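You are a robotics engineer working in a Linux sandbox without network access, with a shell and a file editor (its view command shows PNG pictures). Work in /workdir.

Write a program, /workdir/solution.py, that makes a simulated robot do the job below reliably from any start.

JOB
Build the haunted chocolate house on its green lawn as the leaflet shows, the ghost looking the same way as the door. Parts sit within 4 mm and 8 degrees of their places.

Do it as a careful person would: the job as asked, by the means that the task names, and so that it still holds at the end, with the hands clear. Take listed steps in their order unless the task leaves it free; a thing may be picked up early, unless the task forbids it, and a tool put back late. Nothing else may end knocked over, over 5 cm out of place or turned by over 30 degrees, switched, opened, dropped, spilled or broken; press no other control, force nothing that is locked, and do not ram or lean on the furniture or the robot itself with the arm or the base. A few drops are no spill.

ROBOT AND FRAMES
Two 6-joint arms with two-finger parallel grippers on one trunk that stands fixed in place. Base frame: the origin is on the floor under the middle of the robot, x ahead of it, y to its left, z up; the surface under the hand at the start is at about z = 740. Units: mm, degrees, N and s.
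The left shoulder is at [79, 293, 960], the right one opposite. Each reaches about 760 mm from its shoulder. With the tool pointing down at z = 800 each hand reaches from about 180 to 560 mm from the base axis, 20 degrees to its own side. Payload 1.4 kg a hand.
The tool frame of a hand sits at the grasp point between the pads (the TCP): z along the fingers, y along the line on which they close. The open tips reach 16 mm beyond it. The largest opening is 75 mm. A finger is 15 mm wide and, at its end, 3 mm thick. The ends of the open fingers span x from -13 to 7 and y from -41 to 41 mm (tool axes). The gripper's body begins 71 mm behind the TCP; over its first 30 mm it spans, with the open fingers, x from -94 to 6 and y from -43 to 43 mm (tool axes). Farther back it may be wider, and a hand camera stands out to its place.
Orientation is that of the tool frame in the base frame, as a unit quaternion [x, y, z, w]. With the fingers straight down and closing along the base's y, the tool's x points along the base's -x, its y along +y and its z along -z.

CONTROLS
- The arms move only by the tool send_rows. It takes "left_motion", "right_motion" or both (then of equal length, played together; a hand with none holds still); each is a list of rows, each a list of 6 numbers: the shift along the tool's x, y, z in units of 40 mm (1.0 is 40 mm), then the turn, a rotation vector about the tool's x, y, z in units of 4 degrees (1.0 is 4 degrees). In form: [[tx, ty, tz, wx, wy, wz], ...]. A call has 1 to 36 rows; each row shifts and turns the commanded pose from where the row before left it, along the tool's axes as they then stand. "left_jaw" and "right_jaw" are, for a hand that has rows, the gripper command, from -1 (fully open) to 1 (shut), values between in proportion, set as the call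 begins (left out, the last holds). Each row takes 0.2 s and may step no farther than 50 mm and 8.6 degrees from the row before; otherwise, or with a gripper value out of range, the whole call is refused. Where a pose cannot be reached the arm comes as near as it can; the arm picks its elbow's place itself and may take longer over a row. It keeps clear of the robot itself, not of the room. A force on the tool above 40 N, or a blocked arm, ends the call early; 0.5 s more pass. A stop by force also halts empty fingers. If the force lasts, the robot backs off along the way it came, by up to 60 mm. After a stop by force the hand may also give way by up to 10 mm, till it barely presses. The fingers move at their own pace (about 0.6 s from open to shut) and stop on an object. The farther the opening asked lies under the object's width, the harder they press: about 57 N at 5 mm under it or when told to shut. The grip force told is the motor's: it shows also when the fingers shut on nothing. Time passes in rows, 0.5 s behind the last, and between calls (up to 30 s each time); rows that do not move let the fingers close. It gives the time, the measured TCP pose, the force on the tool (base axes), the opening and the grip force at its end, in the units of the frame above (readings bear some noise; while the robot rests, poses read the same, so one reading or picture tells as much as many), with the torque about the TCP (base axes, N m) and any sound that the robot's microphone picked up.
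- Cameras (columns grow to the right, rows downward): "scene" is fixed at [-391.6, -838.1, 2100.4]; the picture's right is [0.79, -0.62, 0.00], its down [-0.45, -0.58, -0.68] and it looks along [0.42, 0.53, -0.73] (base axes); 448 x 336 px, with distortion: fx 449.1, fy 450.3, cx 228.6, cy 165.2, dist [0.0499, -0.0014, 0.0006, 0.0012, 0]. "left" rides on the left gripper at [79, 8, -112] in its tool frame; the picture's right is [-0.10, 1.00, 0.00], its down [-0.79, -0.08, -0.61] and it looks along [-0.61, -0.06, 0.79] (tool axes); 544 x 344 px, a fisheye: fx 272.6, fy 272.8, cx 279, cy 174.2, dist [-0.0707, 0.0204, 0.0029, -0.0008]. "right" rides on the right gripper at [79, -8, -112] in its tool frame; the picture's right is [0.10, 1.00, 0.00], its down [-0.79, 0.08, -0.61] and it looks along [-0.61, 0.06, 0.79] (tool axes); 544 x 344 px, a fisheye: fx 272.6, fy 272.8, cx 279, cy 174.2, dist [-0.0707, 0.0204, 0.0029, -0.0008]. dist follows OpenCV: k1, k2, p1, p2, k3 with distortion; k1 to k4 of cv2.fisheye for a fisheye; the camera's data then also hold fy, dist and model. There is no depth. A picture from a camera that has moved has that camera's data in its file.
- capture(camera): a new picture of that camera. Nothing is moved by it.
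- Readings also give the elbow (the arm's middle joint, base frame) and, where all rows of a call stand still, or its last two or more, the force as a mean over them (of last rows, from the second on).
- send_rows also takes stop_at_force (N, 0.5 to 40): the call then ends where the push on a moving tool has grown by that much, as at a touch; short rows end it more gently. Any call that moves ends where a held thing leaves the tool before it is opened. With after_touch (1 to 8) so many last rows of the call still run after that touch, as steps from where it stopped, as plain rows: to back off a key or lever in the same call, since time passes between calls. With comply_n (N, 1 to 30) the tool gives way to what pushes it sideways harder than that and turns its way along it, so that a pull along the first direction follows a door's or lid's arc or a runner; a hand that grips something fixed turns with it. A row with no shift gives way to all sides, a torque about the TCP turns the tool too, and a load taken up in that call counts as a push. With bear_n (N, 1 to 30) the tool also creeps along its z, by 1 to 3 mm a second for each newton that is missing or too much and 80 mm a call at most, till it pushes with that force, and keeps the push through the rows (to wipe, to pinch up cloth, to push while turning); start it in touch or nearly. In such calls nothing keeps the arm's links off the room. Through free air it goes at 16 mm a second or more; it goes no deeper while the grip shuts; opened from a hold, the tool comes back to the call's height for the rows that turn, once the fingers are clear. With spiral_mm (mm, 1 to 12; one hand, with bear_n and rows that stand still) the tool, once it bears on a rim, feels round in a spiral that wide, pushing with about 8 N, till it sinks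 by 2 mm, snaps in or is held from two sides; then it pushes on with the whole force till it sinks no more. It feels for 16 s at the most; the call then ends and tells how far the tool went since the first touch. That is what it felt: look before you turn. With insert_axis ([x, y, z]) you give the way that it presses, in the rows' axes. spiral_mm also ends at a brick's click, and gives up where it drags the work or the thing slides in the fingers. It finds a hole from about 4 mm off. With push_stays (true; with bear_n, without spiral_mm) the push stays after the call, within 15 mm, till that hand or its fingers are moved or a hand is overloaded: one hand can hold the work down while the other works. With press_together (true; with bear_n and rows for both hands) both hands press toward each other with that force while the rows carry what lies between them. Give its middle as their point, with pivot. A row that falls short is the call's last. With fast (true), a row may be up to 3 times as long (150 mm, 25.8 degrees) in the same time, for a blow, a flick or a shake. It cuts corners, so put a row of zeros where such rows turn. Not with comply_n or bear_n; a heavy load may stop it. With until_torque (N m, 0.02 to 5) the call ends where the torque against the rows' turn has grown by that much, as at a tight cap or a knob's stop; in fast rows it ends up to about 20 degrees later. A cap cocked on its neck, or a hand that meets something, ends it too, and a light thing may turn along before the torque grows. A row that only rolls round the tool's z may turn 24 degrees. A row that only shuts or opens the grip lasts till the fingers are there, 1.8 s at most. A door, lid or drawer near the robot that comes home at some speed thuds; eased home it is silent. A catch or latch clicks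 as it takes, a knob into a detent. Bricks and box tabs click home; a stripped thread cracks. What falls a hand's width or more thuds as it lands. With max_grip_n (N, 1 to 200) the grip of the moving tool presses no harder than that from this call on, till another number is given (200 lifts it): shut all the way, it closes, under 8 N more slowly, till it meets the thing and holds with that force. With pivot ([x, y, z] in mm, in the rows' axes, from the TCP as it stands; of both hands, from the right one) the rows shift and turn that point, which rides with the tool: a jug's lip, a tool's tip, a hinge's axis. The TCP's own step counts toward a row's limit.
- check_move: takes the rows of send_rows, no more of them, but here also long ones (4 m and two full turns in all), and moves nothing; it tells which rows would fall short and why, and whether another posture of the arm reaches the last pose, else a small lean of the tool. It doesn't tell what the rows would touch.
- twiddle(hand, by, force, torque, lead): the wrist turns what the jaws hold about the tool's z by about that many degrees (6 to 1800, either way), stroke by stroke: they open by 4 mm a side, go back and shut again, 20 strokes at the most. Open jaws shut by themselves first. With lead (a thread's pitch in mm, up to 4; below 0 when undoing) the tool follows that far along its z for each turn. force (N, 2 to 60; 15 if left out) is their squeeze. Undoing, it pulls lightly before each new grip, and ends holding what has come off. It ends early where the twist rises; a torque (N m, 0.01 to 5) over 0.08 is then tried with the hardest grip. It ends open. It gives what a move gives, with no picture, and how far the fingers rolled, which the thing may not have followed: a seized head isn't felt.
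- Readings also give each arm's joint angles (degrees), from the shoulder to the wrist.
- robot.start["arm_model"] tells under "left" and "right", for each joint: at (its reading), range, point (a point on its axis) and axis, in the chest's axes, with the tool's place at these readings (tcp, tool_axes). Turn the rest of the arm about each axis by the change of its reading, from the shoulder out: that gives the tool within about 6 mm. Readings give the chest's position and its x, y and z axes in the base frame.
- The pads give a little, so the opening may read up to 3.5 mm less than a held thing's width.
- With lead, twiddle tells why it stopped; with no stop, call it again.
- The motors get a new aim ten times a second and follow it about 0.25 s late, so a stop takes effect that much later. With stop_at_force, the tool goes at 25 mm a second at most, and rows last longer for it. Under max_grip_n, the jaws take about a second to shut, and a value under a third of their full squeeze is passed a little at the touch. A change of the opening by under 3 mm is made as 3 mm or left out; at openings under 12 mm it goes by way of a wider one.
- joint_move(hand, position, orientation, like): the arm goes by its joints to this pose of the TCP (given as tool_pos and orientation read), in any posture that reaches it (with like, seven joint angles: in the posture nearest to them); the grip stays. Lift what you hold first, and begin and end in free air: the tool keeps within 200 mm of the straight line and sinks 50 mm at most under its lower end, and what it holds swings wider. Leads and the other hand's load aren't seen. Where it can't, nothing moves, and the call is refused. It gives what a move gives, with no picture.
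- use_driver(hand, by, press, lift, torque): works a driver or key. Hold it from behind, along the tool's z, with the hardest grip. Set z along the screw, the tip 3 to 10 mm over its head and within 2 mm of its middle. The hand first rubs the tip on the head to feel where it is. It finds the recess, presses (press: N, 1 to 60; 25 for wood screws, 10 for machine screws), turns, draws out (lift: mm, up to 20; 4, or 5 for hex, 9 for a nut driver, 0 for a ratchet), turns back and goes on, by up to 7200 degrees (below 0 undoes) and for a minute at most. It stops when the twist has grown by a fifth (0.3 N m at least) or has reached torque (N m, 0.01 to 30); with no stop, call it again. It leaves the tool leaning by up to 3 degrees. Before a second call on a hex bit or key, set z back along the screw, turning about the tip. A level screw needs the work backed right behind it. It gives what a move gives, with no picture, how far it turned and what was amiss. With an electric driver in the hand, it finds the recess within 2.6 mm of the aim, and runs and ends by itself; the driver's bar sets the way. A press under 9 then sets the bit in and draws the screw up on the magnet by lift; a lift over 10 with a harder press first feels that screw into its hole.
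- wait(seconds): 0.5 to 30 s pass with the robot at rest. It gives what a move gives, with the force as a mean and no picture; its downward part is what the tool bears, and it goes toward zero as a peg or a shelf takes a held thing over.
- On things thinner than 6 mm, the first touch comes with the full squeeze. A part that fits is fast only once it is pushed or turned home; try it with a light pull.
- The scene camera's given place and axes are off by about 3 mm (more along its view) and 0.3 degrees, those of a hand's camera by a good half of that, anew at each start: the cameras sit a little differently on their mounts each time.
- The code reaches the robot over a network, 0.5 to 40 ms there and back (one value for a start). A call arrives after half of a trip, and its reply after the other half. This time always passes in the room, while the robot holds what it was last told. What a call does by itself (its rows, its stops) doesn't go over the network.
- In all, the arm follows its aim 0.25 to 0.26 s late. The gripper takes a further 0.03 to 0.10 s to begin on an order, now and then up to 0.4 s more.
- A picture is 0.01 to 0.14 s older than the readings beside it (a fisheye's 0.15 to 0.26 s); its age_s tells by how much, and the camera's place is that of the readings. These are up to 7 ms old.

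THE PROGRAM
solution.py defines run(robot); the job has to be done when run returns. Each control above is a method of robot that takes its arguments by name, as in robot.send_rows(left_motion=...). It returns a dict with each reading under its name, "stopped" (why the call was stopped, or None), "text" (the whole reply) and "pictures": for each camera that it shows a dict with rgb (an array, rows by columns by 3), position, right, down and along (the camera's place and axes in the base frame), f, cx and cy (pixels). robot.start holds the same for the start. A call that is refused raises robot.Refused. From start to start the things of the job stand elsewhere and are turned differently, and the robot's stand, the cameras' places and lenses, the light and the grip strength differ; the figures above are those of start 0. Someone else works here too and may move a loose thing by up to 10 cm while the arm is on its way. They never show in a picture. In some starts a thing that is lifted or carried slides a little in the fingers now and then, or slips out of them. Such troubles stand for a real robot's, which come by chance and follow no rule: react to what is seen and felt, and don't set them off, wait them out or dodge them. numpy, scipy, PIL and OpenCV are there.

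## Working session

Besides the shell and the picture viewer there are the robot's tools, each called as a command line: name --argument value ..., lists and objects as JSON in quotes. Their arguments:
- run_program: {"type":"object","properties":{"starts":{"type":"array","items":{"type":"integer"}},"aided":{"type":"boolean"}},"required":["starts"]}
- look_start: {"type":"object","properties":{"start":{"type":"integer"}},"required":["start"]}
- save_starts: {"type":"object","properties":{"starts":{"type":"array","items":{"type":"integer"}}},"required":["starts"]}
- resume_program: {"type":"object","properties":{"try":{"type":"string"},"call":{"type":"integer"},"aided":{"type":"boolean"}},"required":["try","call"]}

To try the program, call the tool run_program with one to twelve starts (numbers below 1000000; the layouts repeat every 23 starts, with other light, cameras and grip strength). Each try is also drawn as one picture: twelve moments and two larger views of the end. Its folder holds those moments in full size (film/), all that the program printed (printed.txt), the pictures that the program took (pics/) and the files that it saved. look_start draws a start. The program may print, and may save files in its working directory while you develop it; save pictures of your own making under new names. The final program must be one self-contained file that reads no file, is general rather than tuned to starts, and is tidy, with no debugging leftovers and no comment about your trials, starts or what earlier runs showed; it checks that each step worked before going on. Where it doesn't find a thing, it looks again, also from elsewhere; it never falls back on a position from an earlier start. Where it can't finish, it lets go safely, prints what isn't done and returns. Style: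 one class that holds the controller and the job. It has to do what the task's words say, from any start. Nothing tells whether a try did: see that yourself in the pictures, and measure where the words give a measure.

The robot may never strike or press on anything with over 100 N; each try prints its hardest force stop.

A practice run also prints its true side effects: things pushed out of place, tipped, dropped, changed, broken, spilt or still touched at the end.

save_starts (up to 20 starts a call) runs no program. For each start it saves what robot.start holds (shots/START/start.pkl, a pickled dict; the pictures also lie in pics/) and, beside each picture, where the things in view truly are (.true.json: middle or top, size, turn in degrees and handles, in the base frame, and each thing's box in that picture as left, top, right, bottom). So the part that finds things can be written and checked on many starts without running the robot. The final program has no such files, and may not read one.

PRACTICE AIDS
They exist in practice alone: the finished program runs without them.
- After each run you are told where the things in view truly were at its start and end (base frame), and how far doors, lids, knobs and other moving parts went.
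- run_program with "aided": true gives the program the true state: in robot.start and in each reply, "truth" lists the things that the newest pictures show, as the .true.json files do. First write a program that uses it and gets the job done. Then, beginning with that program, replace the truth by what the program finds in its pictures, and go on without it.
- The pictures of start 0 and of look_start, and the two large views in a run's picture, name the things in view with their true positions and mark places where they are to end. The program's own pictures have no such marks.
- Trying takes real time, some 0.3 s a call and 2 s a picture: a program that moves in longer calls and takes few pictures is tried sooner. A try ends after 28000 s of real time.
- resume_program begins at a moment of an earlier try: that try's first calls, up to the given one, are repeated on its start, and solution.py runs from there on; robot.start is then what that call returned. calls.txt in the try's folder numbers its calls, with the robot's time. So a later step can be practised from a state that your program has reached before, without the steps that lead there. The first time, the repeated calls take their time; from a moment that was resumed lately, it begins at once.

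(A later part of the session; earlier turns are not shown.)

View /tmp/m.png

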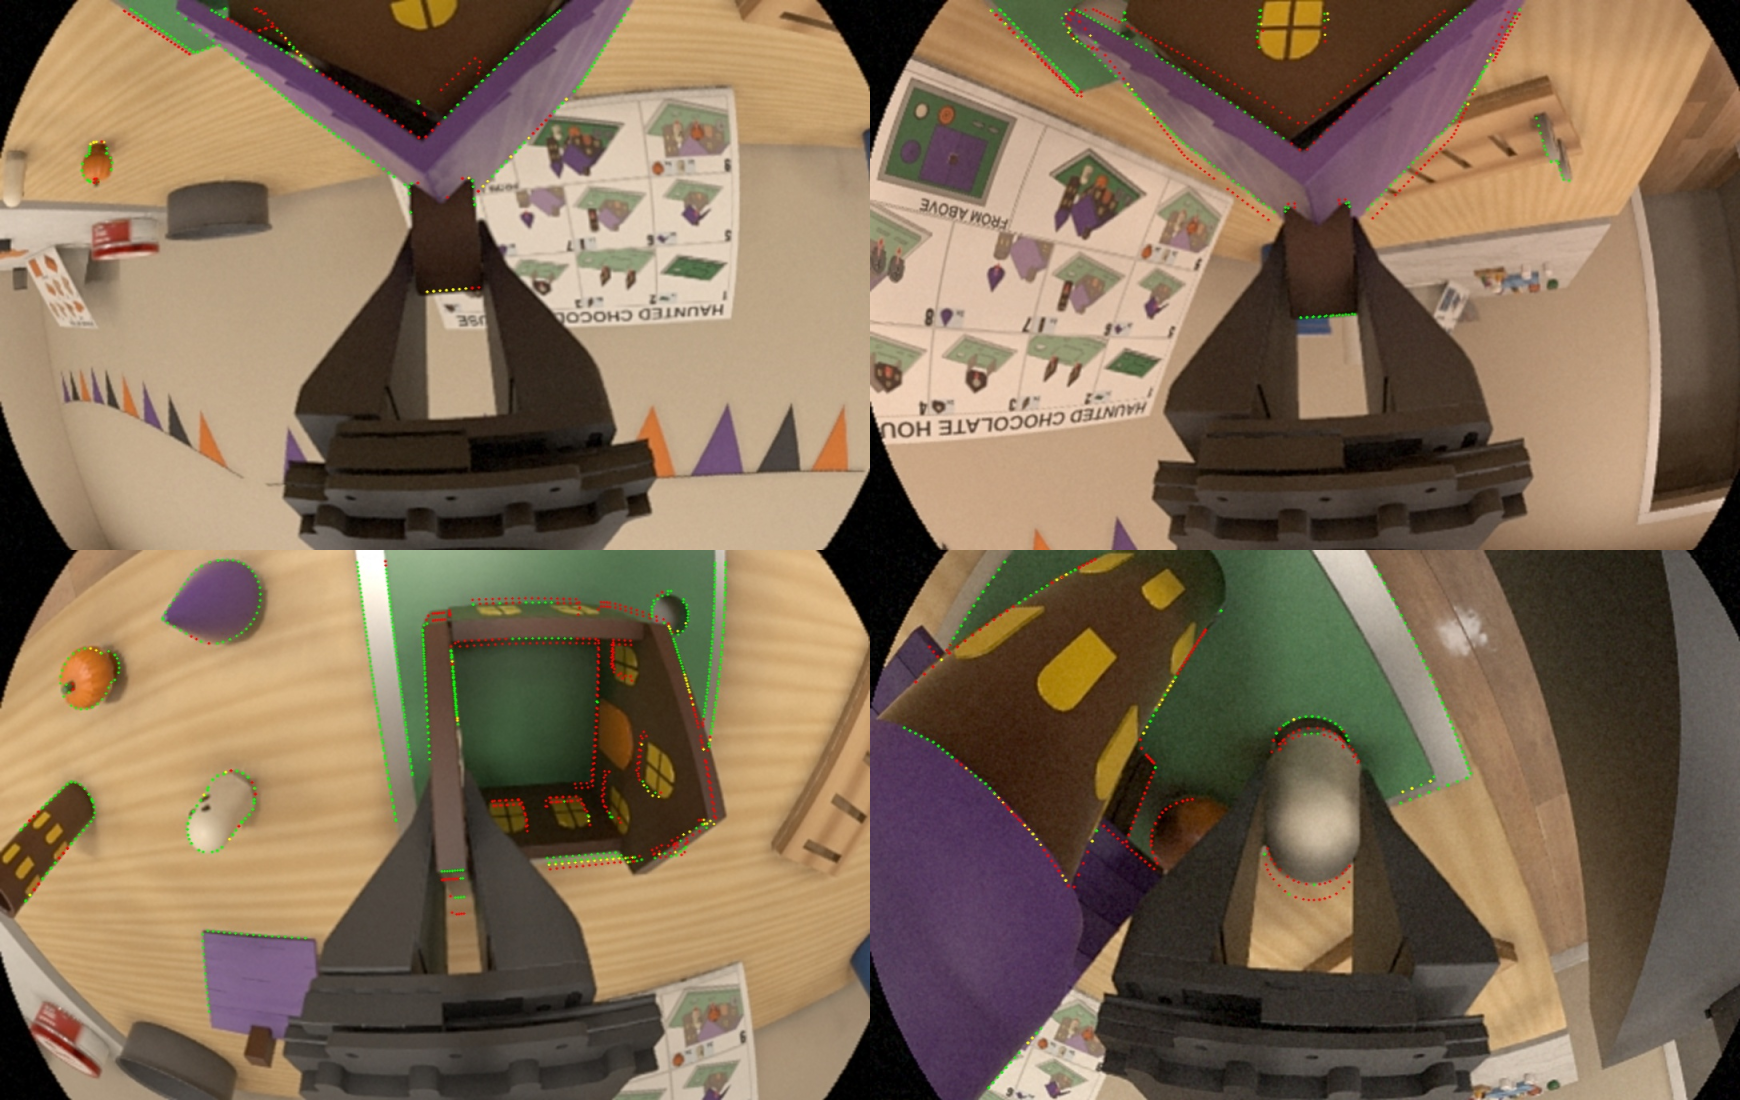

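```bash
cd /workdir; for r in 3 8 6; do echo == $r; awk '/TAKE door/{f=1} f{print} /PLACED door/{c++} c&&/truth/{exit}' runs/019_start$r/log.txt | sed -E 's/ +/ /g; s/\.[0-9]\] /] /; s/ sd .*//' | grep -v -E 'play . [0-9]+ gap (2|3)[0-9]' | tail -32 | cut -c1-130; done
```

```text
== 3
[183 245] play l 13 gap 7.4 lag [-2.8 0. 0.1] [-0.1 -0. 0.3] F [0.3, 0.4, -1.7] 
[184 245] look l lawn:97/182 side:72/64 !side:76/25 door:98/44 moon:81/79 roof:100/36 spir:100/32 3.1s
[184 245] in hand [ 0.3 0.1 -1. -0.1 -0.2 -0. ]
[184 245] INSERT door gable
[185 248] play l 8 gap 7.4 lag [-1.2 0.4 1.5] [-0.4 -0. 0. ] F [-0.3, 0.1, -1.1] 
[186 248] look l lawn:93/147 side:57/28 !side:41/46 !door:32/38 moon:66/100 roof:100/35 spir:100/39 1.8s
[186 248] in hand [ 0.3 0.1 -1. -0.1 -0.2 -0. ]
[186 248] to seat [-1.9 0.4 18.3 -0.3 3.6 -0.1]
[187 251] play l 13 gap 7.4 lag [-0.8 0.5 -0.7] [-0.4 0.1 -0. ] F [-0.9, 0.3, -2.3] 
[188 251] look l lawn:97/147 side:61/23 !side:35/51 door:62/32 moon:71/109 roof:100/33 spir:100/40 2.4s
[188 251] in hand [ 0.9 -0.2 4.3 -0.1 -4.6 -0. ]
[188 251] to seat [-7.9 0.7 3.2 -0.4 7.9 0. ]
[189 255] play l 13 gap 7.4 lag [-1.5 -1. 3.8] [-0.5 0.5 0.2] F [-0.6, 1.9, 7.0] 
[190 255] look l lawn:84/161 !side:37/35 !side:76/21 !door:14/35 moon:63/104 roof:100/37 spir:100/40 2.8s
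[190 255] in hand [ 0.9 -0.2 4.3 -0.1 -4.6 -0. ]
[190 255] to seat [ 1.6 0.3 2.3 -0.2 -0.3 -0.1]
[191 258] play l 10 gap 7.4 lag [-0.9 -0.1 5.1] [-0.4 1. -0.1] F [0.9, 4.3, 11.1] 
[192 258] look l lawn:84/163 !side:44/36 !side:76/21 !door:22/40 moon:63/101 roof:100/37 spir:100/39 2.7s
[192 258] in hand [ 0.9 -0.2 4.3 -0.1 -4.6 -0. ]
[192 258] to seat [ 2.1 0.3 1.8 -0.4 -1. 0.1]
[193 261] play l 10 gap 7.4 lag [-0.9 0.2 7.8] [-0.3 1.2 -0.1] F [0.9, 5.2, 16.7] 
[194 261] look l lawn:84/161 side:46/35 !side:76/21 !door:18/38 moon:61/101 roof:100/36 spir:100/39 3.1s
[194 261] in hand [ 0.9 -0.2 4.3 -0.1 -4.6 -0. ]
[194 261] to seat [ 2.6 0.5 1.6 -0.2 -1.3 0.1]
[195 264] play l 10 gap 7.4 lag [-1.1 -0.1 10.2] [-0.2 1.3 -0.2] F [0.1, 7.9, 21.3] 
[196 264] look l lawn:85/163 !side:38/34 !side:76/21 !door:19/37 moon:63/100 roof:100/36 spir:100/39 2.5s
[196 264] in hand [ 0.9 -0.2 4.3 -0.1 -4.6 -0. ]
[196 264] to seat [ 2.8 0.7 1.4 -0.1 -1.3 0.3]
[197 265] play l 3 gap 7.4 lag [-0.2 0.8 2. ] [0.1 0.3 0.1] F [0.4, 2.4, 5.3] 
[201 269] look l lawn:86/169 !side:36/42 !side:78/18 !door:37/35 moon:55/76 roof:98/55 spir:100/31 2.6s
[201 269] PLACED door gable [ 0.3 0. -0.7 -0.4 0.6 0. ] True
[201 269] truth door gable [-22.4 -18.5 71. ] 0.0 [746.0, 876.0]
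== 8
[179 251] play l 7 gap 7.3 lag [-0.9 -0.1 2.9] [-0.2 -0.3 -0.3] F [-0.2, -0.4, -0.7] 
[180 251] look l lawn:89/179 side:64/36 side:51/47 door:91/54 moon:65/101 roof:91/110 towe:81/16 spir:100/37 ghos:82/22 pump:64/11
[180 251] in hand [-0.2 -0.5 6.8 -0.2 1. 0.2]
[180 251] to seat [-1.1 -1.2 19.2 0.2 3.5 0.2]
[181 252] play l 2 gap 7.3 lag [ 1.2 0.2 -0.7] [0.2 0.3 0.2] F [-0.9, 0.4, -1.0] 
[182 252] look l lawn:93/172 !side:28/29 side:51/49 door:96/54 moon:66/102 roof:88/112 towe:86/14 spir:100/36 ghos:68/22 pump:75/1
[182 252] in hand [-0.2 -0.5 7.1 -0.3 1.1 0.2]
[182 252] to seat [-0.9 0. 15.6 -0.1 3.9 -0.1]
[183 254] play l 2 gap 7.3 lag [-1.5 0.6 -2.3] [0.1 0. 0.2] F [1.3, 0.1, -1.9] 
[184 254] look l lawn:94/176 !side:36/33 side:50/46 door:93/54 moon:65/105 roof:88/113 towe:92/12 spir:100/36 ghos:73/22 pump:67/1
[184 254] in hand [-0.2 -0.5 7. -0.3 1.1 0.2]
[184 254] to seat [-3.4 -0.3 13.6 0. 3.6 -0.1]
[185 255] play l 2 gap 7.3 lag [ 1.5 -1.2 1.3] [ 0. -0.3 -0.1] F [-0.8, -0.2, -1.1] 
[186 255] look l lawn:94/173 !side:48/25 side:60/48 door:94/54 moon:67/102 roof:90/110 towe:81/16 spir:100/35 ghos:76/21 pump:75/1
[186 255] in hand [-0.2 -0.5 6.9 -0.3 1.1 0.2]
[186 255] to seat [ 0.6 -0.1 18.3 0. 3.4 0.3]
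[187 257] play l 2 gap 7.3 lag [-0.2 0.4 -0.5] [-0.2 0.1 -0.2] F [0.4, 0.6, -0.2] 
[188 257] look l lawn:92/176 !side:42/31 side:59/44 door:94/54 moon:64/102 roof:89/111 towe:86/14 spir:100/35 ghos:76/21 pump:73/1
[188 257] in hand [-0.2 -0.5 6.8 -0.3 1.1 0.2]
[188 257] to seat [-2.1 0.1 15.5 0. 3.7 0.3]
[189 260] play l 13 gap 7.3 lag [ 0.2 0.3 -0.4] [-0.1 0.1 -0.2] F [-1.2, -0.6, -0.4] 
[190 260] look l lawn:89/198 !side:33/42 side:54/46 door:98/54 moon:65/104 roof:88/116 towe:91/11 spir:100/36 ghos:68/19 pump:67/1
[190 260] in hand [-0.2 -0.5 6.9 -0.3 1.1 0.2]
[190 260] to seat [-1.5 -1.2 8.2 0.2 3.6 0.1]
[191 264] play l 13 gap 7.3 lag [-0.7 1. 3.1] [ 0. 0.4 -0.1] F [0.8, 0.3, 7.2] 
[192 264] look l lawn:94/185 !side:30/56 side:52/44 door:94/54 moon:69/115 roof:91/115 towe:86/14 spir:91/34 ghos:56/18 2.9s
[192 264] in hand [-0.2 -0.5 6.9 -0.3 1. 0.2]
[192 264] to seat [-0.9 0.4 0.7 0. 0.3 0.2]
[193 265] play l 1 gap 7.3 lag [-0.4 0.4 0.6] [0.1 0.1 0. ] F [-0.6, 0.4, -0.6] 
[197 269] look l lawn:99/146 !side:45/20 side:55/49 door:57/46 moon:75/52 roof:93/105 spir:100/35 ghos:86/22 pump:71/14 2.1s
[197 269] PLACED door gable [-0. 0. 0. -0.3 0.1 -0.1] True
[197 269] truth door gable [-22.1 -18.6 71. ] -1.0 [746.0, 875.0]
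== 6
[168 263] play l 8 gap 7.5 lag [-0.9 1.2 1.3] [0. 0.4 0.2] F [-0.5, -0.4, -0.5] 
[169 263] look l lawn:84/121 side:81/48 !side:35/69 door:62/66 moon:82/101 roof:88/75 towe:88/17 spir:95/20 ghos:78/37 2.2s
[169 263] in hand [ 3. 0.1 0.6 0.1 -1.3 0.3]
[169 263] to seat [-3.3 -0.6 17.2 0.3 4.3 -0.3]
[170 264] play l 2 gap 7.5 lag [ 0.4 -0.6 -0.1] [-0.2 -0.4 0.2] F [0.1, 1.1, -1.5] 
[171 264] look l lawn:86/132 side:86/42 !side:44/66 door:58/65 moon:82/101 roof:89/79 towe:93/15 spir:100/20 ghos:92/38 2.3s
[171 264] in hand [ 3. 0.1 0.5 0.1 -1.3 0.3]
[171 264] to seat [-4. -0.1 15.9 -0.3 3.9 -0. ]
[172 268] play l 13 gap 7.5 lag [-0. 0.1 0.6] [-0.1 -0.5 -0. ] F [-0.4, -0.7, 2.3] 
[173 268] look l lawn:82/145 side:86/44 !side:41/76 door:55/64 moon:77/105 roof:86/69 towe:86/14 spir:89/19 ghos:84/37 2.4s
[173 268] in hand [ 3. 0.1 0.5 0.1 -1.4 0.3]
[173 268] to seat [-3.8 0. 9. -0.2 4.1 -0.2]
[174 272] play l 13 gap 7.7 lag [ 5. -1. 7.8] [-0.3 -1.6 -0. ] F [0.0, 1.0, 19.3] 
[175 272] look l lawn:81/144 side:75/44 !side:38/58 !door:32/63 moon:76/109 roof:87/71 spir:100/15 ghos:92/37 2.9s
[175 272] in hand [ 3. 0.1 0.5 0.1 -1.4 0.3]
[175 272] to seat [-9.4 0.3 6. -0.4 2. -0. ]
[176 275] play l 10 gap 7.5 lag [ 7.7 -1.4 8.7] [-0. -2.3 -0.1] F [-0.5, 0.5, 20.8] 
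[177 275] look l lawn:83/137 side:74/46 !side:42/55 !door:13/63 moon:77/111 roof:86/69 spir:100/12 ghos:83/35 2.7s
[177 275] in hand [ 3. 0.1 0.5 0.1 -1.4 0.3]
[177 275] to seat [-12.3 0.3 3.9 0. 2.4 0.1]
[178 278] play l 10 gap 7.5 lag [ 7.9 -1.2 10.4] [-0.2 -2.2 -0.2] F [-2.2, 0.9, 24.0] 
[179 278] look l lawn:82/140 side:74/47 !side:43/53 !door:3/63 moon:77/110 roof:87/69 spir:100/11 ghos:89/36 2.9s
[179 278] in hand [ 3. 0.1 0.5 0.1 -1.4 0.3]
[179 278] to seat [-12.5 0.4 3. -0.2 2.4 0.1]
[180 281] play l 10 gap 7.5 lag [ 6.9 -0.5 11.9] [-0.2 -2.3 -0. ] F [-2.8, 0.9, 26.3] 
[181 281] look l lawn:90/126 side:73/45 !side:43/56 !door:2/63 moon:77/113 roof:86/69 ghos:80/35 2.6s
[181 281] in hand [ 3. 0.1 0.5 0.1 -1.4 0.3]
[181 281] to seat [-12.8 0.5 2.3 -0. 2.5 0. ]
[182 283] play l 3 gap 7.5 lag [ 2. -0.3 3.7] [ 0. -0.8 -0.1] F [0.4, -0.2, 11.5] 
[186 286] look l lawn:95/109 !side:36/33 !side:100/18 !door:74/23 moon:79/75 roof:91/86 towe:81/21 spir:100/14 ghos:83/35 2.5s
[186 286] PLACED door gable [ 0. 0.1 0. -0.2 -0. 0.4] True
[186 286] truth door gable [-26.5 -18.4 70. ] 0.0 [746.0, 875.0]
```

```bash
cd /workdir; python3 - <<'E'
import json,glob,collections
S=collections.defaultdict(list)
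for n in range(23):
    T={}
    for f in glob.glob(f'shots/{n}/pics/*.true.json'):
        d=json.load(open(f))
        for t in (d if isinstance(d,list) else d.get('things',d.get('truth',[]))): T[t['name']]=t
    for k,t in T.items(): S[k].append((n,tuple(t.get('size',())),tuple(t.get('foot_top_z',()))))
for k,v in S.items():
    c=collections.Counter((s[1][2] if s[1] else None,s[2]) for s in v)
    print(k,dict(c) if len(c)<6 else len(c))
print(T[[k for k in T if 'door' in k][0]])
E
grep -h -A1 'PLACED door' runs/019_start*/log.txt | grep truth; grep -h -A1 'PLACED moon' runs/019_start*/log.txt | grep truth | head -5
```

```text
chocolate lawn {(16.0, (740.0, 756.0)): 23}
moon gable {(118.0, (748.0, 866.0)): 23}
door gable {(118.0, (748.0, 866.0)): 23}
purple roof {(92.0, (740.0, 832.0)): 23}
side wall {(64.0, (748.0, 812.0)): 23}
round tower {(118.0, (740.0, 858.0)): 23}
purple spire {(65.0, (740.0, 805.0)): 23}
tombstone {(44.0, (748.0, 792.0)): 23}
chocolate ghost {(58.0, (740.0, 798.0)): 23}
chocolate pumpkin {(46.0, (740.0, 786.0)): 23}
slotted block {(18.0, (740.0, 758.0)): 22}
leaflet {(265.0, (740.0, 1005.0)): 2}
{'name': 'door gable', 'centre': [386.0, 385.0, 807.0], 'size': [110.0, 11.0, 118.0], 'yaw': -100.0, 'tilt': 0, 'foot_top_z': [748.0, 866.0], 'box': [404, 103, 479, 151]}
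[208 257.2]    truth door gable [-25.  -18.5  65. ] 0.0 [746.0, 864.0]
[217 311.8]    truth door gable [-25.1 -18.3  65. ] 0.0 [746.0, 864.0]
[135 191.7]    truth door gable [-25.7 -19.8  65. ] 0.0 [746.0, 864.0]
[215 254.7]    truth door gable [-25.7 -18.5  65. ] 0.0 [746.0, 864.0]
[201 269.2]    truth door gable [-22.4 -18.5  71. ] 0.0 [746.0, 876.0]
[198 282.0]    truth door gable [-25.  -18.3  65. ] 0.0 [746.0, 864.0]
[186 286.7]    truth door gable [-26.5 -18.4  70. ] 0.0 [746.0, 875.0]
[270 407.5]    truth door gable [-23.5 -18.1  71. ] 0.0 [746.0, 876.0]
[197 269.3]    truth door gable [-22.1 -18.6  71. ] -1.0 [746.0, 875.0]
[179 222.0]    truth moon gable [-25.1  63.1  65. ] 0.0 [746.0, 864.0]
[196 282.2]    truth moon gable [-24.5  63.6  65. ] -180.0 [746.0, 864.0]
[110 156.8]    truth moon gable [-24.4  62.4  65. ] -180.0 [746.0, 864.0]
[192 222.0]    truth moon gable [-26.1  62.6  65. ] 0.0 [746.0, 864.0]
[174 230.5]    truth moon gable [-23.8  63.3  65. ] -180.0 [746.0, 864.0]
```

```bash
cd /workdir; grep -E '^\[(19[2-7]) ' runs/019_start8/log.txt | sed -E 's/ +/ /g' | cut -c1-150; grep 'TAKE door' runs/019_start{8,3,6,7,1,10}/log.txt| sed -E 's/ +/ /g'; python3 - <<'E'
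import cv2,numpy as np
ims=[cv2.imread(f'runs/019_start{r}/ov{n:03d}.jpg') for r,n in ((8,192),(8,197),(3,190),(6,175))]
ims=[cv2.resize(i[:560,150:950],None,fx=1,fy=1,interpolation=cv2.INTER_AREA) for i in ims]
cv2.imwrite('/tmp/m.png',np.vstack([np.hstack(ims[:2]),np.hstack(ims[2:])]))
E
```

```text
[192 264.4] look l lawn:94/185 !side:30/56 side:52/44 door:94/54 moon:69/115 roof:91/115 towe:86/14 spir:91/34 ghos:56/18 2.9s
[192 264.4] in hand [-0.2 -0.5 6.9 -0.3 1. 0.2] sd [0.2 0.2 0.3 0.1 0.1 0.1]
[192 264.4] to seat [-0.9 0.4 0.7 0. 0.3 0.2]
[193 265.7] play l 1 gap 7.3 lag [-0.4 0.4 0.6] [0.1 0.1 0. ] F [-0.6, 0.4, -0.6] 
[194 266.6] play l 1 gap 32.4 lag [0.5 0.3 1.5] [0.1 0.1 0. ] F [-0.1, 0.2, 0.6] 
[195 268.5] play l 7 gap 32.4 lag [ 1.3 -1.3 -0.1] [0.1 0.2 0.1] F [-1.2, 1.0, -1.1] 
[196 269.3] play l 1 gap 32.4 lag [ 1. -0.9 -0. ] [0.1 0.1 0.1] F [-0.6, -0.3, -0.5] 
[197 269.3] look l lawn:99/146 !side:45/20 side:55/49 door:57/46 moon:75/52 roof:93/105 spir:100/35 ghos:86/22 pump:71/14 2.1s
[197 269.3] PLACED door gable [-0. 0. 0. -0.3 0.1 -0.1] True
[197 269.3] truth door gable [-22.1 -18.6 71. ] -1.0 [746.0, 875.0]
[197 269.3] DRAG block [400.1 442.2 -67. ] -> [480.1 462.2 -77. ] 5
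[197 269.3] TAKE block left lean -8 [ 3. -24. 27.4] w 39 gap 44.0 cost 5.5
runs/019_start8/log.txt:[168 232.5] TAKE door gable left lean -16 [ 0. 0. 88.] w 8 gap 32.0 cost 3.7
runs/019_start3/log.txt:[174 230.5] TAKE door gable left lean 0 [ 0. 0. 88.] w 8 gap 32.0 cost 3.8
runs/019_start6/log.txt:[157 245.0] TAKE door gable left lean -16 [ 0. 0. 88.] w 8 gap 32.0 cost 3.7
runs/019_start6/log.txt:[215 328.7] TAKE door gable left lean -8 [ 0. 0. 88.] w 8 gap 32.0 cost 3.9
runs/019_start1/log.txt:[196 282.2] TAKE door gable left lean -16 [ 0. 0. 88.] w 8 gap 32.0 cost 3.7
runs/019_start10/log.txt:[110 156.8] TAKE door gable left lean 0 [ 0. 0. 88.] w 8 gap 32.0 cost 3.9
```

View /tmp/m.png

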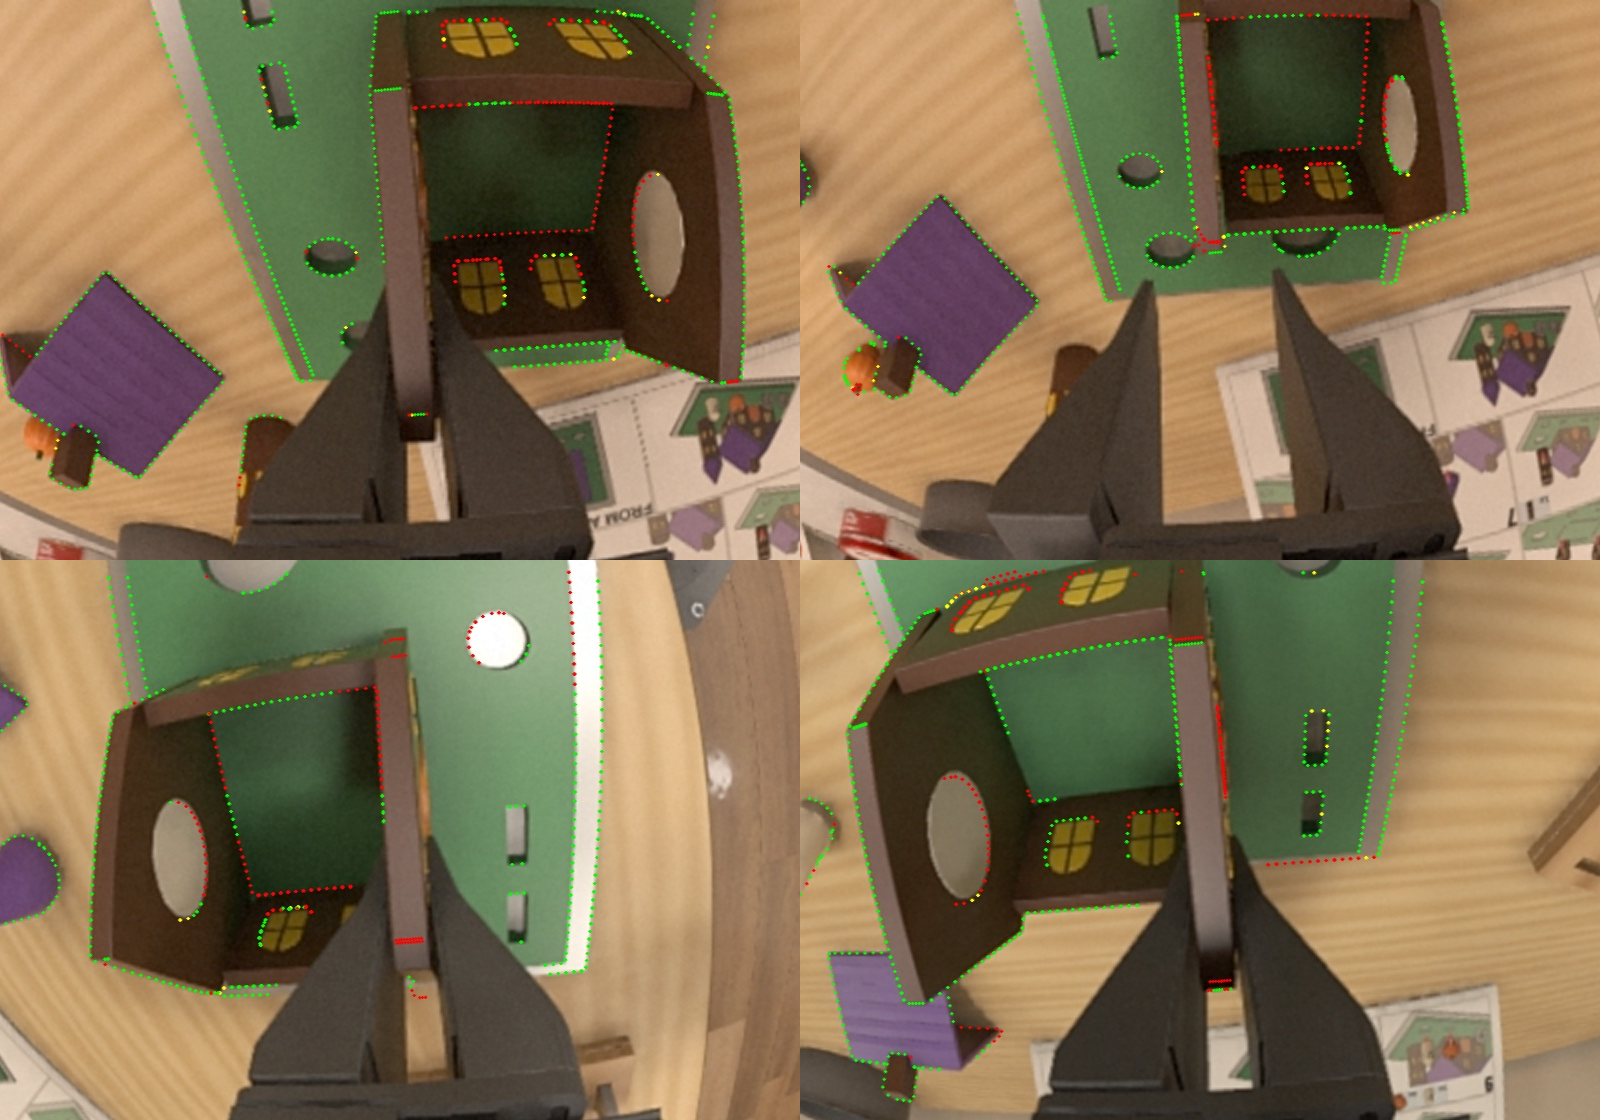

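```bash
cd /workdir
for r in 0 2; do echo == $r; grep -n -B1 -E '(pumpkin|tower|spire|ghost|roof) is not where' runs/019_start$r/log.txt | grep look | sed -E 's/ +/ /g' | cut -c1-170 | awk 'NR<=2||NR%4==0'; done
```

```text
== 0
709-[418 528.4] look r lawn:70/37 !pump:27/74 2.1s
721-[427 539.9] look r lawn:62/47 !pump:30/71 1.5s
743-[443 559.4] look r lawn:64/47 !pump:27/71 1.8s
790-[478 603.3] look r lawn:64/45 !pump:30/71 1.5s
838-[514 648.4] look r lawn:61/46 !pump:29/72 1.3s
== 2
365-[217 259.3] look l !roof:31/117 spir:83/46 1.6s
417-[251 309.7] look l !towe:23/64 1.5s
431-[259 319.6] look l !towe:28/75 1.4s
```

```bash
cd /workdir; python3 - <<'E'
import cv2,numpy as np
ims=[cv2.imread(f'runs/019_start{r}/ov{n:03d}.jpg') for r,n in ((0,418),(2,251))]
ims=[i[:480,250:850] for i in ims]
cv2.imwrite('/tmp/m.png',np.hstack(ims))
E
```

```text
(no output)
```

View /tmp/m.png

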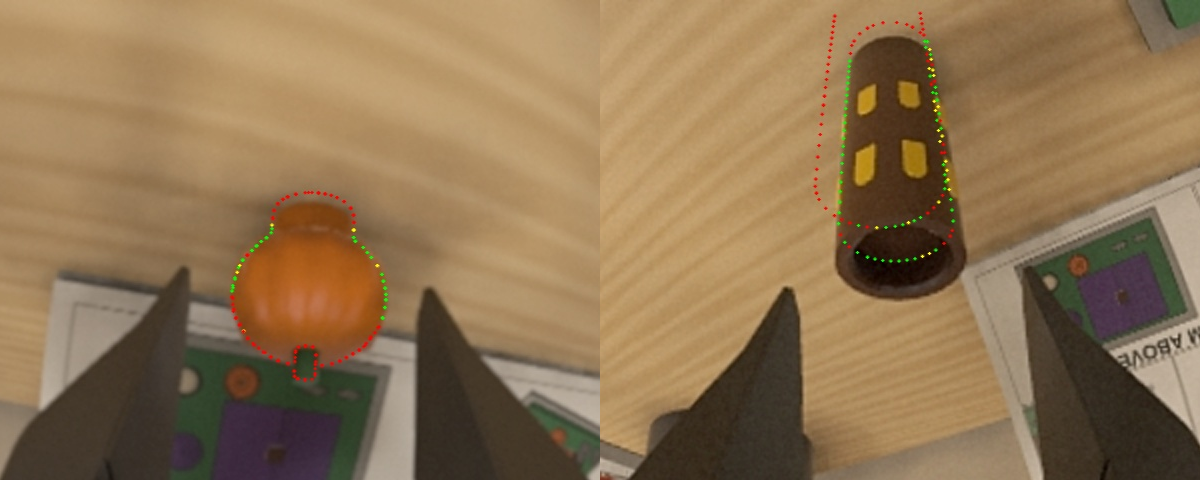

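```bash
cd /workdir; export OMP_NUM_THREADS=1 OPENBLAS_NUM_THREADS=1; sed -n '702,722p' runs/019_start0/log.txt | grep -v ' play ' | sed -E 's/ +/ /g' | cut -c1-150; cat > a.py <<'E'
from lk import *
for run,n,kind in (('019_start0',418,'pumpkin'),('019_start2',251,'tower')):
    b,arm=load(run,n)
    th=[t for t in b.things if t.kind==kind][0]
    T=[t for t in b.robot.r.cap['truth'] if kind in t['name']]
    print(T, as_step(th.pose), 'cam',as_step(b.place(arm.camera)),'offs',arm.offsets,as_step(arm.flange.pose),as_step(arm.tool.pose),as_step(arm.base.pose),arm.joints)
    pose,rates=b.relative(arm.camera,th);print('sd',np.sqrt(np.diag(rates@b.covariance@rates.T)))
    view=b.make_view(arm,b.robot.r.pic)
    b.loosen(th,spread(6,6,4,3,3,0))
    for k in range(2):print(b.fit(view,[th]),as_step(th.pose))
E
python3 a.py
```

```text
[411 515.9] TAKE pumpkin right lean -32 [ 0. 0. 31.] w 39.5 gap 63.5 cost 5.4
[414 524.4] look r lawn:55/84 moon:0/3 roof:0/1 pump:62/56 1.4s
[416 526.2] look r lawn:52/75 pump:52/62 1.4s
[418 528.4] look r lawn:70/37 !pump:27/74 2.1s
the pumpkin is not where it was
[421 532.9] look r lawn:72/40 side:40/5 moon:33/6 roof:83/60 towe:50/36 spir:100/9 !pump:27/74 1.5s
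[421 532.9] seek pumpkin 0.57 [ 597.6 -108.5 740. -0. -0. -0. ] 0.1s
[421 532.9] TAKE pumpkin right lean -32 [ 0. 0. 31.] w 39.5 gap 63.5 cost 5.1
[423 535.8] look r lawn:52/91 moon:0/5 roof:25/4 pump:63/52 1.4s
[425 537.7] look r lawn:51/80 pump:66/62 1.7s
[427 539.9] look r lawn:62/47 !pump:30/71 1.5s
the pumpkin is not where it was
[{'name': 'chocolate pumpkin', 'centre': [599.0, -119.0, 763.0], 'size': [40.0, 40.0, 46.0], 'yaw': -41.0, 'tilt': 0, 'foot_top_z': [740.0, 786.0]}] [ 600.2 -108.8  739.9   -0.    -0.1   -0. ] cam [ 478.2 -148.6  824.7   68.3  100.8   67.9] offs [ 0.7  0.7 -0.6 -1.9 -0.7 -1.7] [ 0.4 -0.2 -2.6 -0.1 -0.1 -0.1] [ 0.1  0.3  0.7  0.1 -0.   0. ] [-0.8 -2.1 -1.  -0.2 -0.5 -0. ] [18.9 62.3 61.3 26.3 92.9  5.7]
sd [1.2 1.1 1.4 0.2 0.3 0.4]
0.3972602739726027 [ 601.6 -107.9  741.2    4.   -11.7    0.1]
0.4383561643835616 [ 601.7 -107.8  741.2    4.1  -11.8    0.1]
[{'name': 'round tower', 'centre': [544.0, 9.0, 799.0], 'size': [40.0, 40.0, 118.0], 'yaw': -52.0, 'tilt': 0, 'foot_top_z': [740.0, 858.0]}] [530.1  21.2 739.6  -0.   -0.1   0. ] cam [430.7  86.7 976.5 107.9  54.5  36.7] offs [-1.8  1.3 -0.3  5.   1.5 -0.6] [ 0.  -1.2 -3.3  0.  -0.2  0.1] [-0.   0.1 -0.1  0.   0.   0. ] [ 7.3 -1.  -7.   0.1 -0.9 -0. ] [31.6 57.5 35.2 57.  88.3  0.9]
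sd [1.7 1.6 1.8 0.3 0.3 0.5]
0.42857142857142855 [547.1   5.2 731.5   2.8   6.9  -0.1]
0.6428571428571429 [560.5  -1.9 728.6  -1.6  -1.7  -0. ]
```

```bash
cd /workdir; export OMP_NUM_THREADS=1 OPENBLAS_NUM_THREADS=1; cat > evo.py <<'E'
from lk import *
run,h=sys.argv[1],sys.argv[2]
prev=None
for f in sorted(glob.glob(f'runs/{run}/ck*_look.pkl')):
    s=pickle.load(open(f,'rb'));a=s['arms'][h]
    v=np.r_[a.offsets,as_step(a.base.pose),as_step(a.flange.pose)[:3],as_step(a.tool.pose)[:3]]
    if prev is None or np.abs(v-prev)[:15].max()>float(sys.argv[3]):
        print(f[-14:-9],v[:6],v[6:12],v[12:15],v[15:]);prev=v
E
python3 evo.py 019_start2 left 1.0; ./ev.sh 019_start2 | head -40
```

```text
ck002 [0. 0. 0. 0. 0. 0.] [0. 0. 0. 0. 0. 0.] [0. 0. 0.] [0. 0. 0.]
ck019 [-1.1  0.8  1.5  3.   2.  -0.4] [ 3.8  0.2 -0.2  0.  -0.3 -0. ] [ 1.5 -1.4 -6.5] [ 0.   0.  -0.1]
ck021 [-1.1  0.8  1.3  3.2  1.7 -0.4] [ 4.2  0.1 -1.4 -0.  -0.3 -0. ] [ 1.1 -0.9 -7. ] [-0.4  0.   0.8]
ck027 [-1.   0.7  0.8  3.7  1.8 -0.4] [ 4.1 -0.6 -3.6 -0.1 -0.3 -0. ] [ 1.  -0.8 -6.4] [-0.2  0.1  0.3]
ck033 [-1.   0.7  0.4  4.2  1.8 -0.5] [ 4.   0.3 -3.9 -0.  -0.2 -0. ] [ 0.9 -1.4 -5.3] [0.4 0.5 1.3]
ck059 [-1.1  0.7  0.2  4.4  1.8 -0.5] [ 3.8  0.2 -4.9 -0.  -0.3 -0. ] [ 0.7 -1.3 -4.8] [-0.2 -0.   1. ]
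ck092 [-1.2  0.6  0.1  4.7  1.7 -0.5] [ 4.9  0.2 -5.6 -0.  -0.4 -0. ] [ 0.5 -1.7 -4.2] [ 1.1 -0.5  0. ]
ck158 [-1.4  0.9 -0.1  4.8  1.7 -0.6] [ 5.  -0.3 -5.2  0.  -0.5 -0. ] [ 0.2 -2.  -3.1] [0.2 2.5 1.2]
ck172 [-1.4  1.1 -0.3  4.9  1.7 -0.6] [ 5.1 -0.7 -4.1 -0.1 -0.6 -0. ] [ 0.3 -1.8 -2. ] [-0.5 -1.6  0.6]
ck180 [-1.4  1.  -0.3  5.   1.7 -0.6] [ 6.5 -1.5 -3.7 -0.1 -0.6 -0. ] [ 0.2 -1.7 -1. ] [ 0.3  0.7 -0.6]
ck219 [-1.7  1.4 -0.4  5.   1.6 -0.7] [ 7.8 -1.  -6.5  0.1 -0.9 -0. ] [ 0.2 -1.4 -3. ] [ 0.1 -0.   0.2]
ck262 [-1.8  1.2 -0.2  5.   1.7 -0.6] [ 7.2 -1.9 -7.3  0.  -0.9 -0. ] [-0.  -1.4 -4. ] [-2.2  0.2 -3.3]
ck273 [-1.8  1.4 -0.2  4.8  1.6 -0.6] [ 5.9 -1.2 -6.5  0.  -0.9 -0. ] [ 0.1 -1.3 -4.3] [-2.8  0.   0.1]
ck356 [-2.   1.3 -0.3  5.   1.5 -0.6] [ 4.9 -0.7 -6.2  0.1 -0.8 -0. ] [ 0.2 -1.4 -3.3] [1.1 1.7 1.1]
ck415 [-2.   1.2 -0.3  5.1  1.5 -0.7] [ 4.5 -0.5 -5.9  0.1 -0.8 -0. ] [ 0.4 -1.3 -2.3] [1.4 1.7 0.9]
== 019_start2
[18 30] TAKE side wall left lean 0 [0. 0. 54.] cost 3.1
[77 97] PLACED side wall [0. 0.1 -0.3 -0.4 -0.1 0. ] True
[77 97] TAKE side wall left lean 0 [0. 0. 54.] cost 3.4
[153 168] PLACED side wall [-0.1 0. -0.3 -0.2 -0.4 0.2] True
[153 168] TAKE moon gable left lean 8 [0. 0. 88.] cost 4.0
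the fingers met the moon gable
[166 184] TAKE moon gable left lean -8 [0. 0. 88.] cost 5.2
[192 222] PLACED moon gable [-0.1 -0.1 -0.3 0.1 -0.4 0. ] True
[192 222] TAKE door gable left lean -16 [0. 0. 88.] cost 3.7
[215 254] PLACED door gable [-0.1 0.2 -0.2 -0.2 -0.4 0. ] True
[215 254] TAKE roof left lean -40 [0. 0. 87.] cost 6.3
the roof is not where it was
[220 268] TAKE roof left lean -48 [0. 0. 87.] cost 6.6
[249 305] PLACED roof [-0.4 -0.2 2.4 -0.1 1.7 0.2] True
[249 305] TAKE tower left lean -24 [0. 0. 100.] cost 3.9
the tower is not where it was
[253 312] TAKE tower left lean -24 [0. 0. 100.] cost 3.9
the tower is not where it was
[257 317] TAKE tower left lean -24 [0. 0. 100.] cost 3.9
the tower is not where it was
[261 321] TAKE tower left lean -24 [0. 0. 100.] cost 3.8
the fingers are not at the tower
[267 328] TAKE tower left lean -24 [0. 0. 100.] cost 4.7
[295 363] PLACED tower [-0. 0.1 0.2 0.1 -0.1 0.2] True
[295 363] TAKE spire left lean -24 [0. 0. 22.] cost 4.1
[320 397] PLACED spire [0.2 0. -0. -0.3 0.4 0.3] True
[320 397] TAKE tombstone left lean 16 [0. 0. 36.] cost 3.9
the tombstone did not go in
[457 523] PLACED tombstone [-0.3 -0.1 0.1 -0.3 -0.5 0.1] True
[457 523] TAKE tombstone left lean 0 [0. 0. 36.] cost 4.3
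[478 558] PLACED tombstone [-0.2 -0. -0. 0.7 -0.3 -0.1] True
[478 558] TAKE pumpkin left lean 0 [0. 0. 31.] cost 6.0
[487 571] STOP t: 571.0
left_tool_pos: [267.1, 289.4, 757]
left_orientation: [0.149, 0.988, -0.037, 0.001]
left_contact_force: [0.6, 0.2, 4]
left_wrist_torque: [0.14, -0.29, 0]
left_finger_gap: 63.6
left_grip_force: 0.2
```

```bash
cd /workdir; grep -E '^\[(47[89]|48[0-9]) ' runs/019_start2/log.txt | sed -E 's/ +/ /g' | cut -c1-150; python3 - <<'E'
import cv2,numpy as np,glob
fs=[f for f in sorted(glob.glob('runs/019_start2/ov48*.jpg'))][:3];print(fs)
ims=[cv2.resize(cv2.imread(f),None,fx=.6,fy=.6,interpolation=cv2.INTER_AREA) for f in fs]
cv2.imwrite('/tmp/m.png',np.hstack(ims))
E
```

```text
[478 558.8] look l lawn:88/175 tomb:100/12 tomb:92/25 roof:91/116 1.5s
[478 558.8] PLACED tombstone [-0.2 -0. -0. 0.7 -0.3 -0.1] True
[478 558.8] truth tombstone [-53. -59.9 28. ] -180.0 [746.0, 790.0]
[478 558.8] truth tombstone [-95. -59.7 28. ] -180.0 [746.0, 790.0]
[478 558.8] TAKE pumpkin left lean 0 [ 0. 0. 31.] w 39.5 gap 63.5 cost 6.0
[479 562.9] play l 15 gap 63.6 lag [0.6 1. 0.4] [-0. -0.3 0.2] F [0.3, -0.6, 0.4] 
[480 562.9] look l lawn:100/68 !side:10/20 door:83/6 roof:0/7 ghos:59/27 pump:46/46 2.0s
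[481 565.2] play l 7 gap 63.6 lag [ 1.1 1.5 -0.5] [-0.3 0.1 0.1] F [-0.8, 0.2, 0.5] 
[482 565.2] look l lawn:95/78 ghos:63/27 pump:47/58 1.8s
[483 567.0] play l 4 gap 63.6 lag [ 1.3 1.1 -0.2] [-0.1 0. -0.2] F [-0.6, -0.3, 0.1] 
[484 567.0] look l lawn:100/79 ghos:68/28 pump:50/60 1.7s
[485 568.5] play l 3 gap 63.6 lag [ 0.2 -0.2 -0.2] [-0. -0.1 0.1] F [0.0, -0.2, -0.1] 
[486 568.5] look l lawn:99/81 ghos:72/29 pump:45/60 1.6s
[487 571.0] STOP t: 571.0
[487 571.0] TAKE pumpkin left lean 0 [ 0. 0. 31.] w 39.5 gap 63.5 cost 6.0
[488 573.3] play l 7 gap 63.6 lag [ 0.2 -0.3 0.3] [-0. -0.1 0.3] F [0.0, -0.5, -0.5] 
[489 574.6] play l 4 gap 63.6 lag [-0.6 -0.4 0.7] [ 0.4 -0. 0. ] F [0.0, -0.2, 0.1] 
['runs/019_start2/ov480.jpg', 'runs/019_start2/ov482.jpg', 'runs/019_start2/ov484.jpg']
```

View /tmp/m.png

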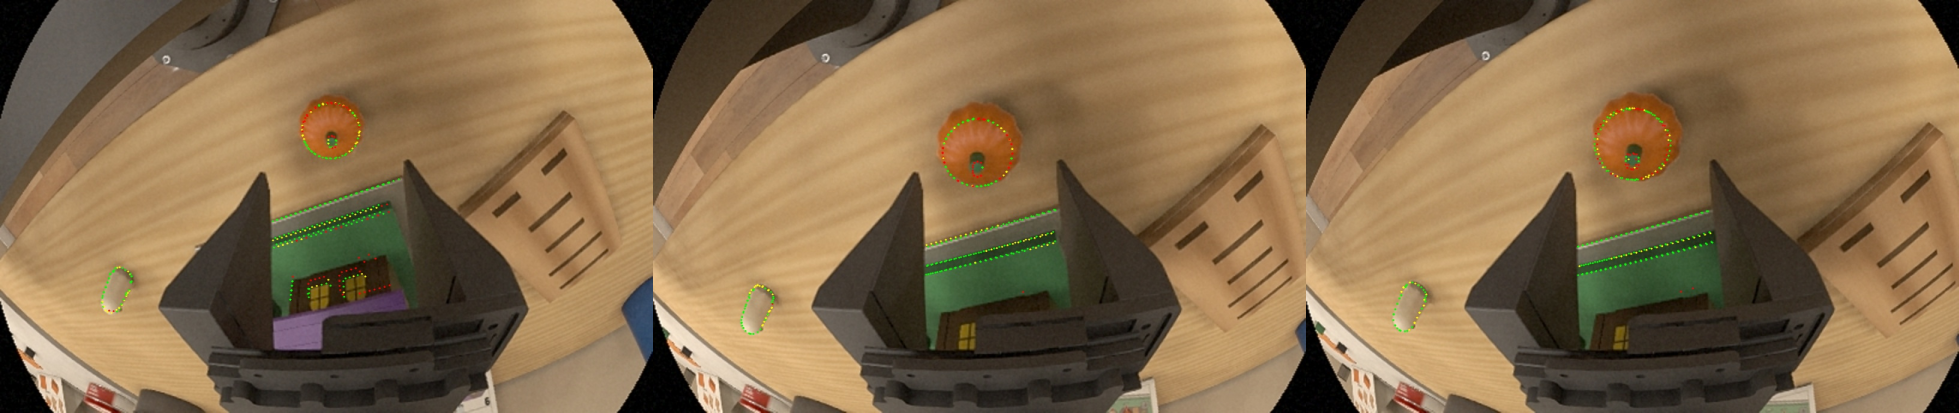

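```bash
cd /workdir; export OMP_NUM_THREADS=1 OPENBLAS_NUM_THREADS=1; cat > cam2.py <<'E'
# absolute camera poses from pictures + truth: python3 cam2.py RUN...
from lk import *
NAMES={'lawn':'lawn','block':'block','roof':'roof','tower':'tower','spire':'spire','ghost':'ghost','pumpkin':'pumpkin'}
def tool(rep,h):
    p=shift(*rep[h+'_tool_pos']);p[:3,:3]=Rotation.from_quat(rep[h+'_orientation']).as_matrix();return p
for run in sys.argv[1:]:
    log=pickle.load(open(f'runs/{run}/calls.pkl','rb'))
    caps=[c for c in log if c[1]=='capture']
    files=sorted(glob.glob(f'runs/{run}/pics/*.png'));files=files[len(files)-len(caps):]
    start=pickle.load(open('shots/19/start.pkl','rb'))
    b=Dev(Proxy(Record(start=start,Refused=ValueError)))
    sv=glob.glob(f'runs/{run}/ck*_survey.pkl')[0];nsv=int(os.path.basename(sv)[2:5])
    out=[];used={'left':[],'right':[]};k=-1;last=None;prevq={}
    for n,name,args,rep in log:
        if name!='capture':
            for h in SIDE:
                q=arm_joints(h,tool(rep,h))
                if last is not None and h+'_motion' in args: prevq[h]=arm_joints(h,tool(last,h))
            last=rep;continue
        k+=1;h=args['camera'];q=arm_joints(h,tool(last,h))
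        if any(length(q-u)<4 for u in used[h]) or length(np.array(last[h+'_contact_force']))>4: continue
        b.resume(sv if n<=nsv else f'runs/{run}/ck{n-1:03d}_look.pkl');b.reply=last;arm=b.arms[h]
        if arm.held and arm.held.kind in TRAYS: continue
        d=json.load(open(files[k][:-4]+'.json'));d['rgb']=np.array(Image.open(files[k]).convert('RGB'))
        view=b.make_view(arm,d);roots=[];moves=[]
        b.covariance[:]=0
        for th in b.things:
            T=[t for t in rep['truth'] if th.kind in t['name']]
            if th.kind in NAMES and th.parent is None and th.pose is not None:
                if not T or T[0]['tilt']>0 or abs(T[0]['foot_top_z'][0]-740)>0.6 or length(np.array(T[0]['centre'][:2])-th.pose[:2,3])>30: continue
                yaw=np.degrees(np.arctan2(th.pose[1,0],th.pose[0,0]))
                if th.kind not in ROUND: yaw+=(T[0]['yaw']-yaw+45)%90-45
                new=shift(*T[0]['centre'][:2],740)@turn(Z,yaw)
                moves.append(new[:3,3]-th.pose[:3,3])
                b.reset(th,None,new,spread(.3,.3,0,0,0,.3));roots.append(th)
        if not roots: continue
        arm.base.pose=shift(*np.median(moves,0))@arm.base.pose
        fam=[m for t in roots for m in b.family(t)]
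        for m in fam:
            if m.parent is not None: b.loosen(m,spread(.4,.4,.2,1,.3,.3))
        for it in range(3):
            b.reset(arm.tool,arm.flange,arm.tool.pose,spread(7,7,7,1.3,1.3,1.3))
            s=b.fit(view,fam)
        shown=sum(m.shown for m in fam)
        if s<0.62 or shown<80: continue
        pose,rates=b.relative(None,arm.camera)
        used[h].append(q)
        out.append(dict(run=run,n=n,hand=h,q=q,dq=q-prevq.get(h,q),pose=pose,cov=rates@b.covariance@rates.T,support=s,shown=shown,held=arm.held and arm.held.kind,F=last[h+'_contact_force']))
    pickle.dump(out,open(f'v/cam_{run}.pkl','wb'));print(run,len(out),flush=True)
E
(python3 cam2.py 019_start{0,1,2,3,4,5} > /tmp/c1.txt 2>&1 &) ; time python3 cam2.py 019_start{6,7,8,9,10,11} 2>&1 | tail; cat /tmp/c1.txt | tail
```

```text
019_start6 58
019_start7 25
019_start8 46
019_start9 27
019_start10 79
019_start11 29
019_start0 65
019_start1 79
019_start2 80
019_start3 35
real	2m8.925s
user	2m6.853s
sys	0m1.086s
```

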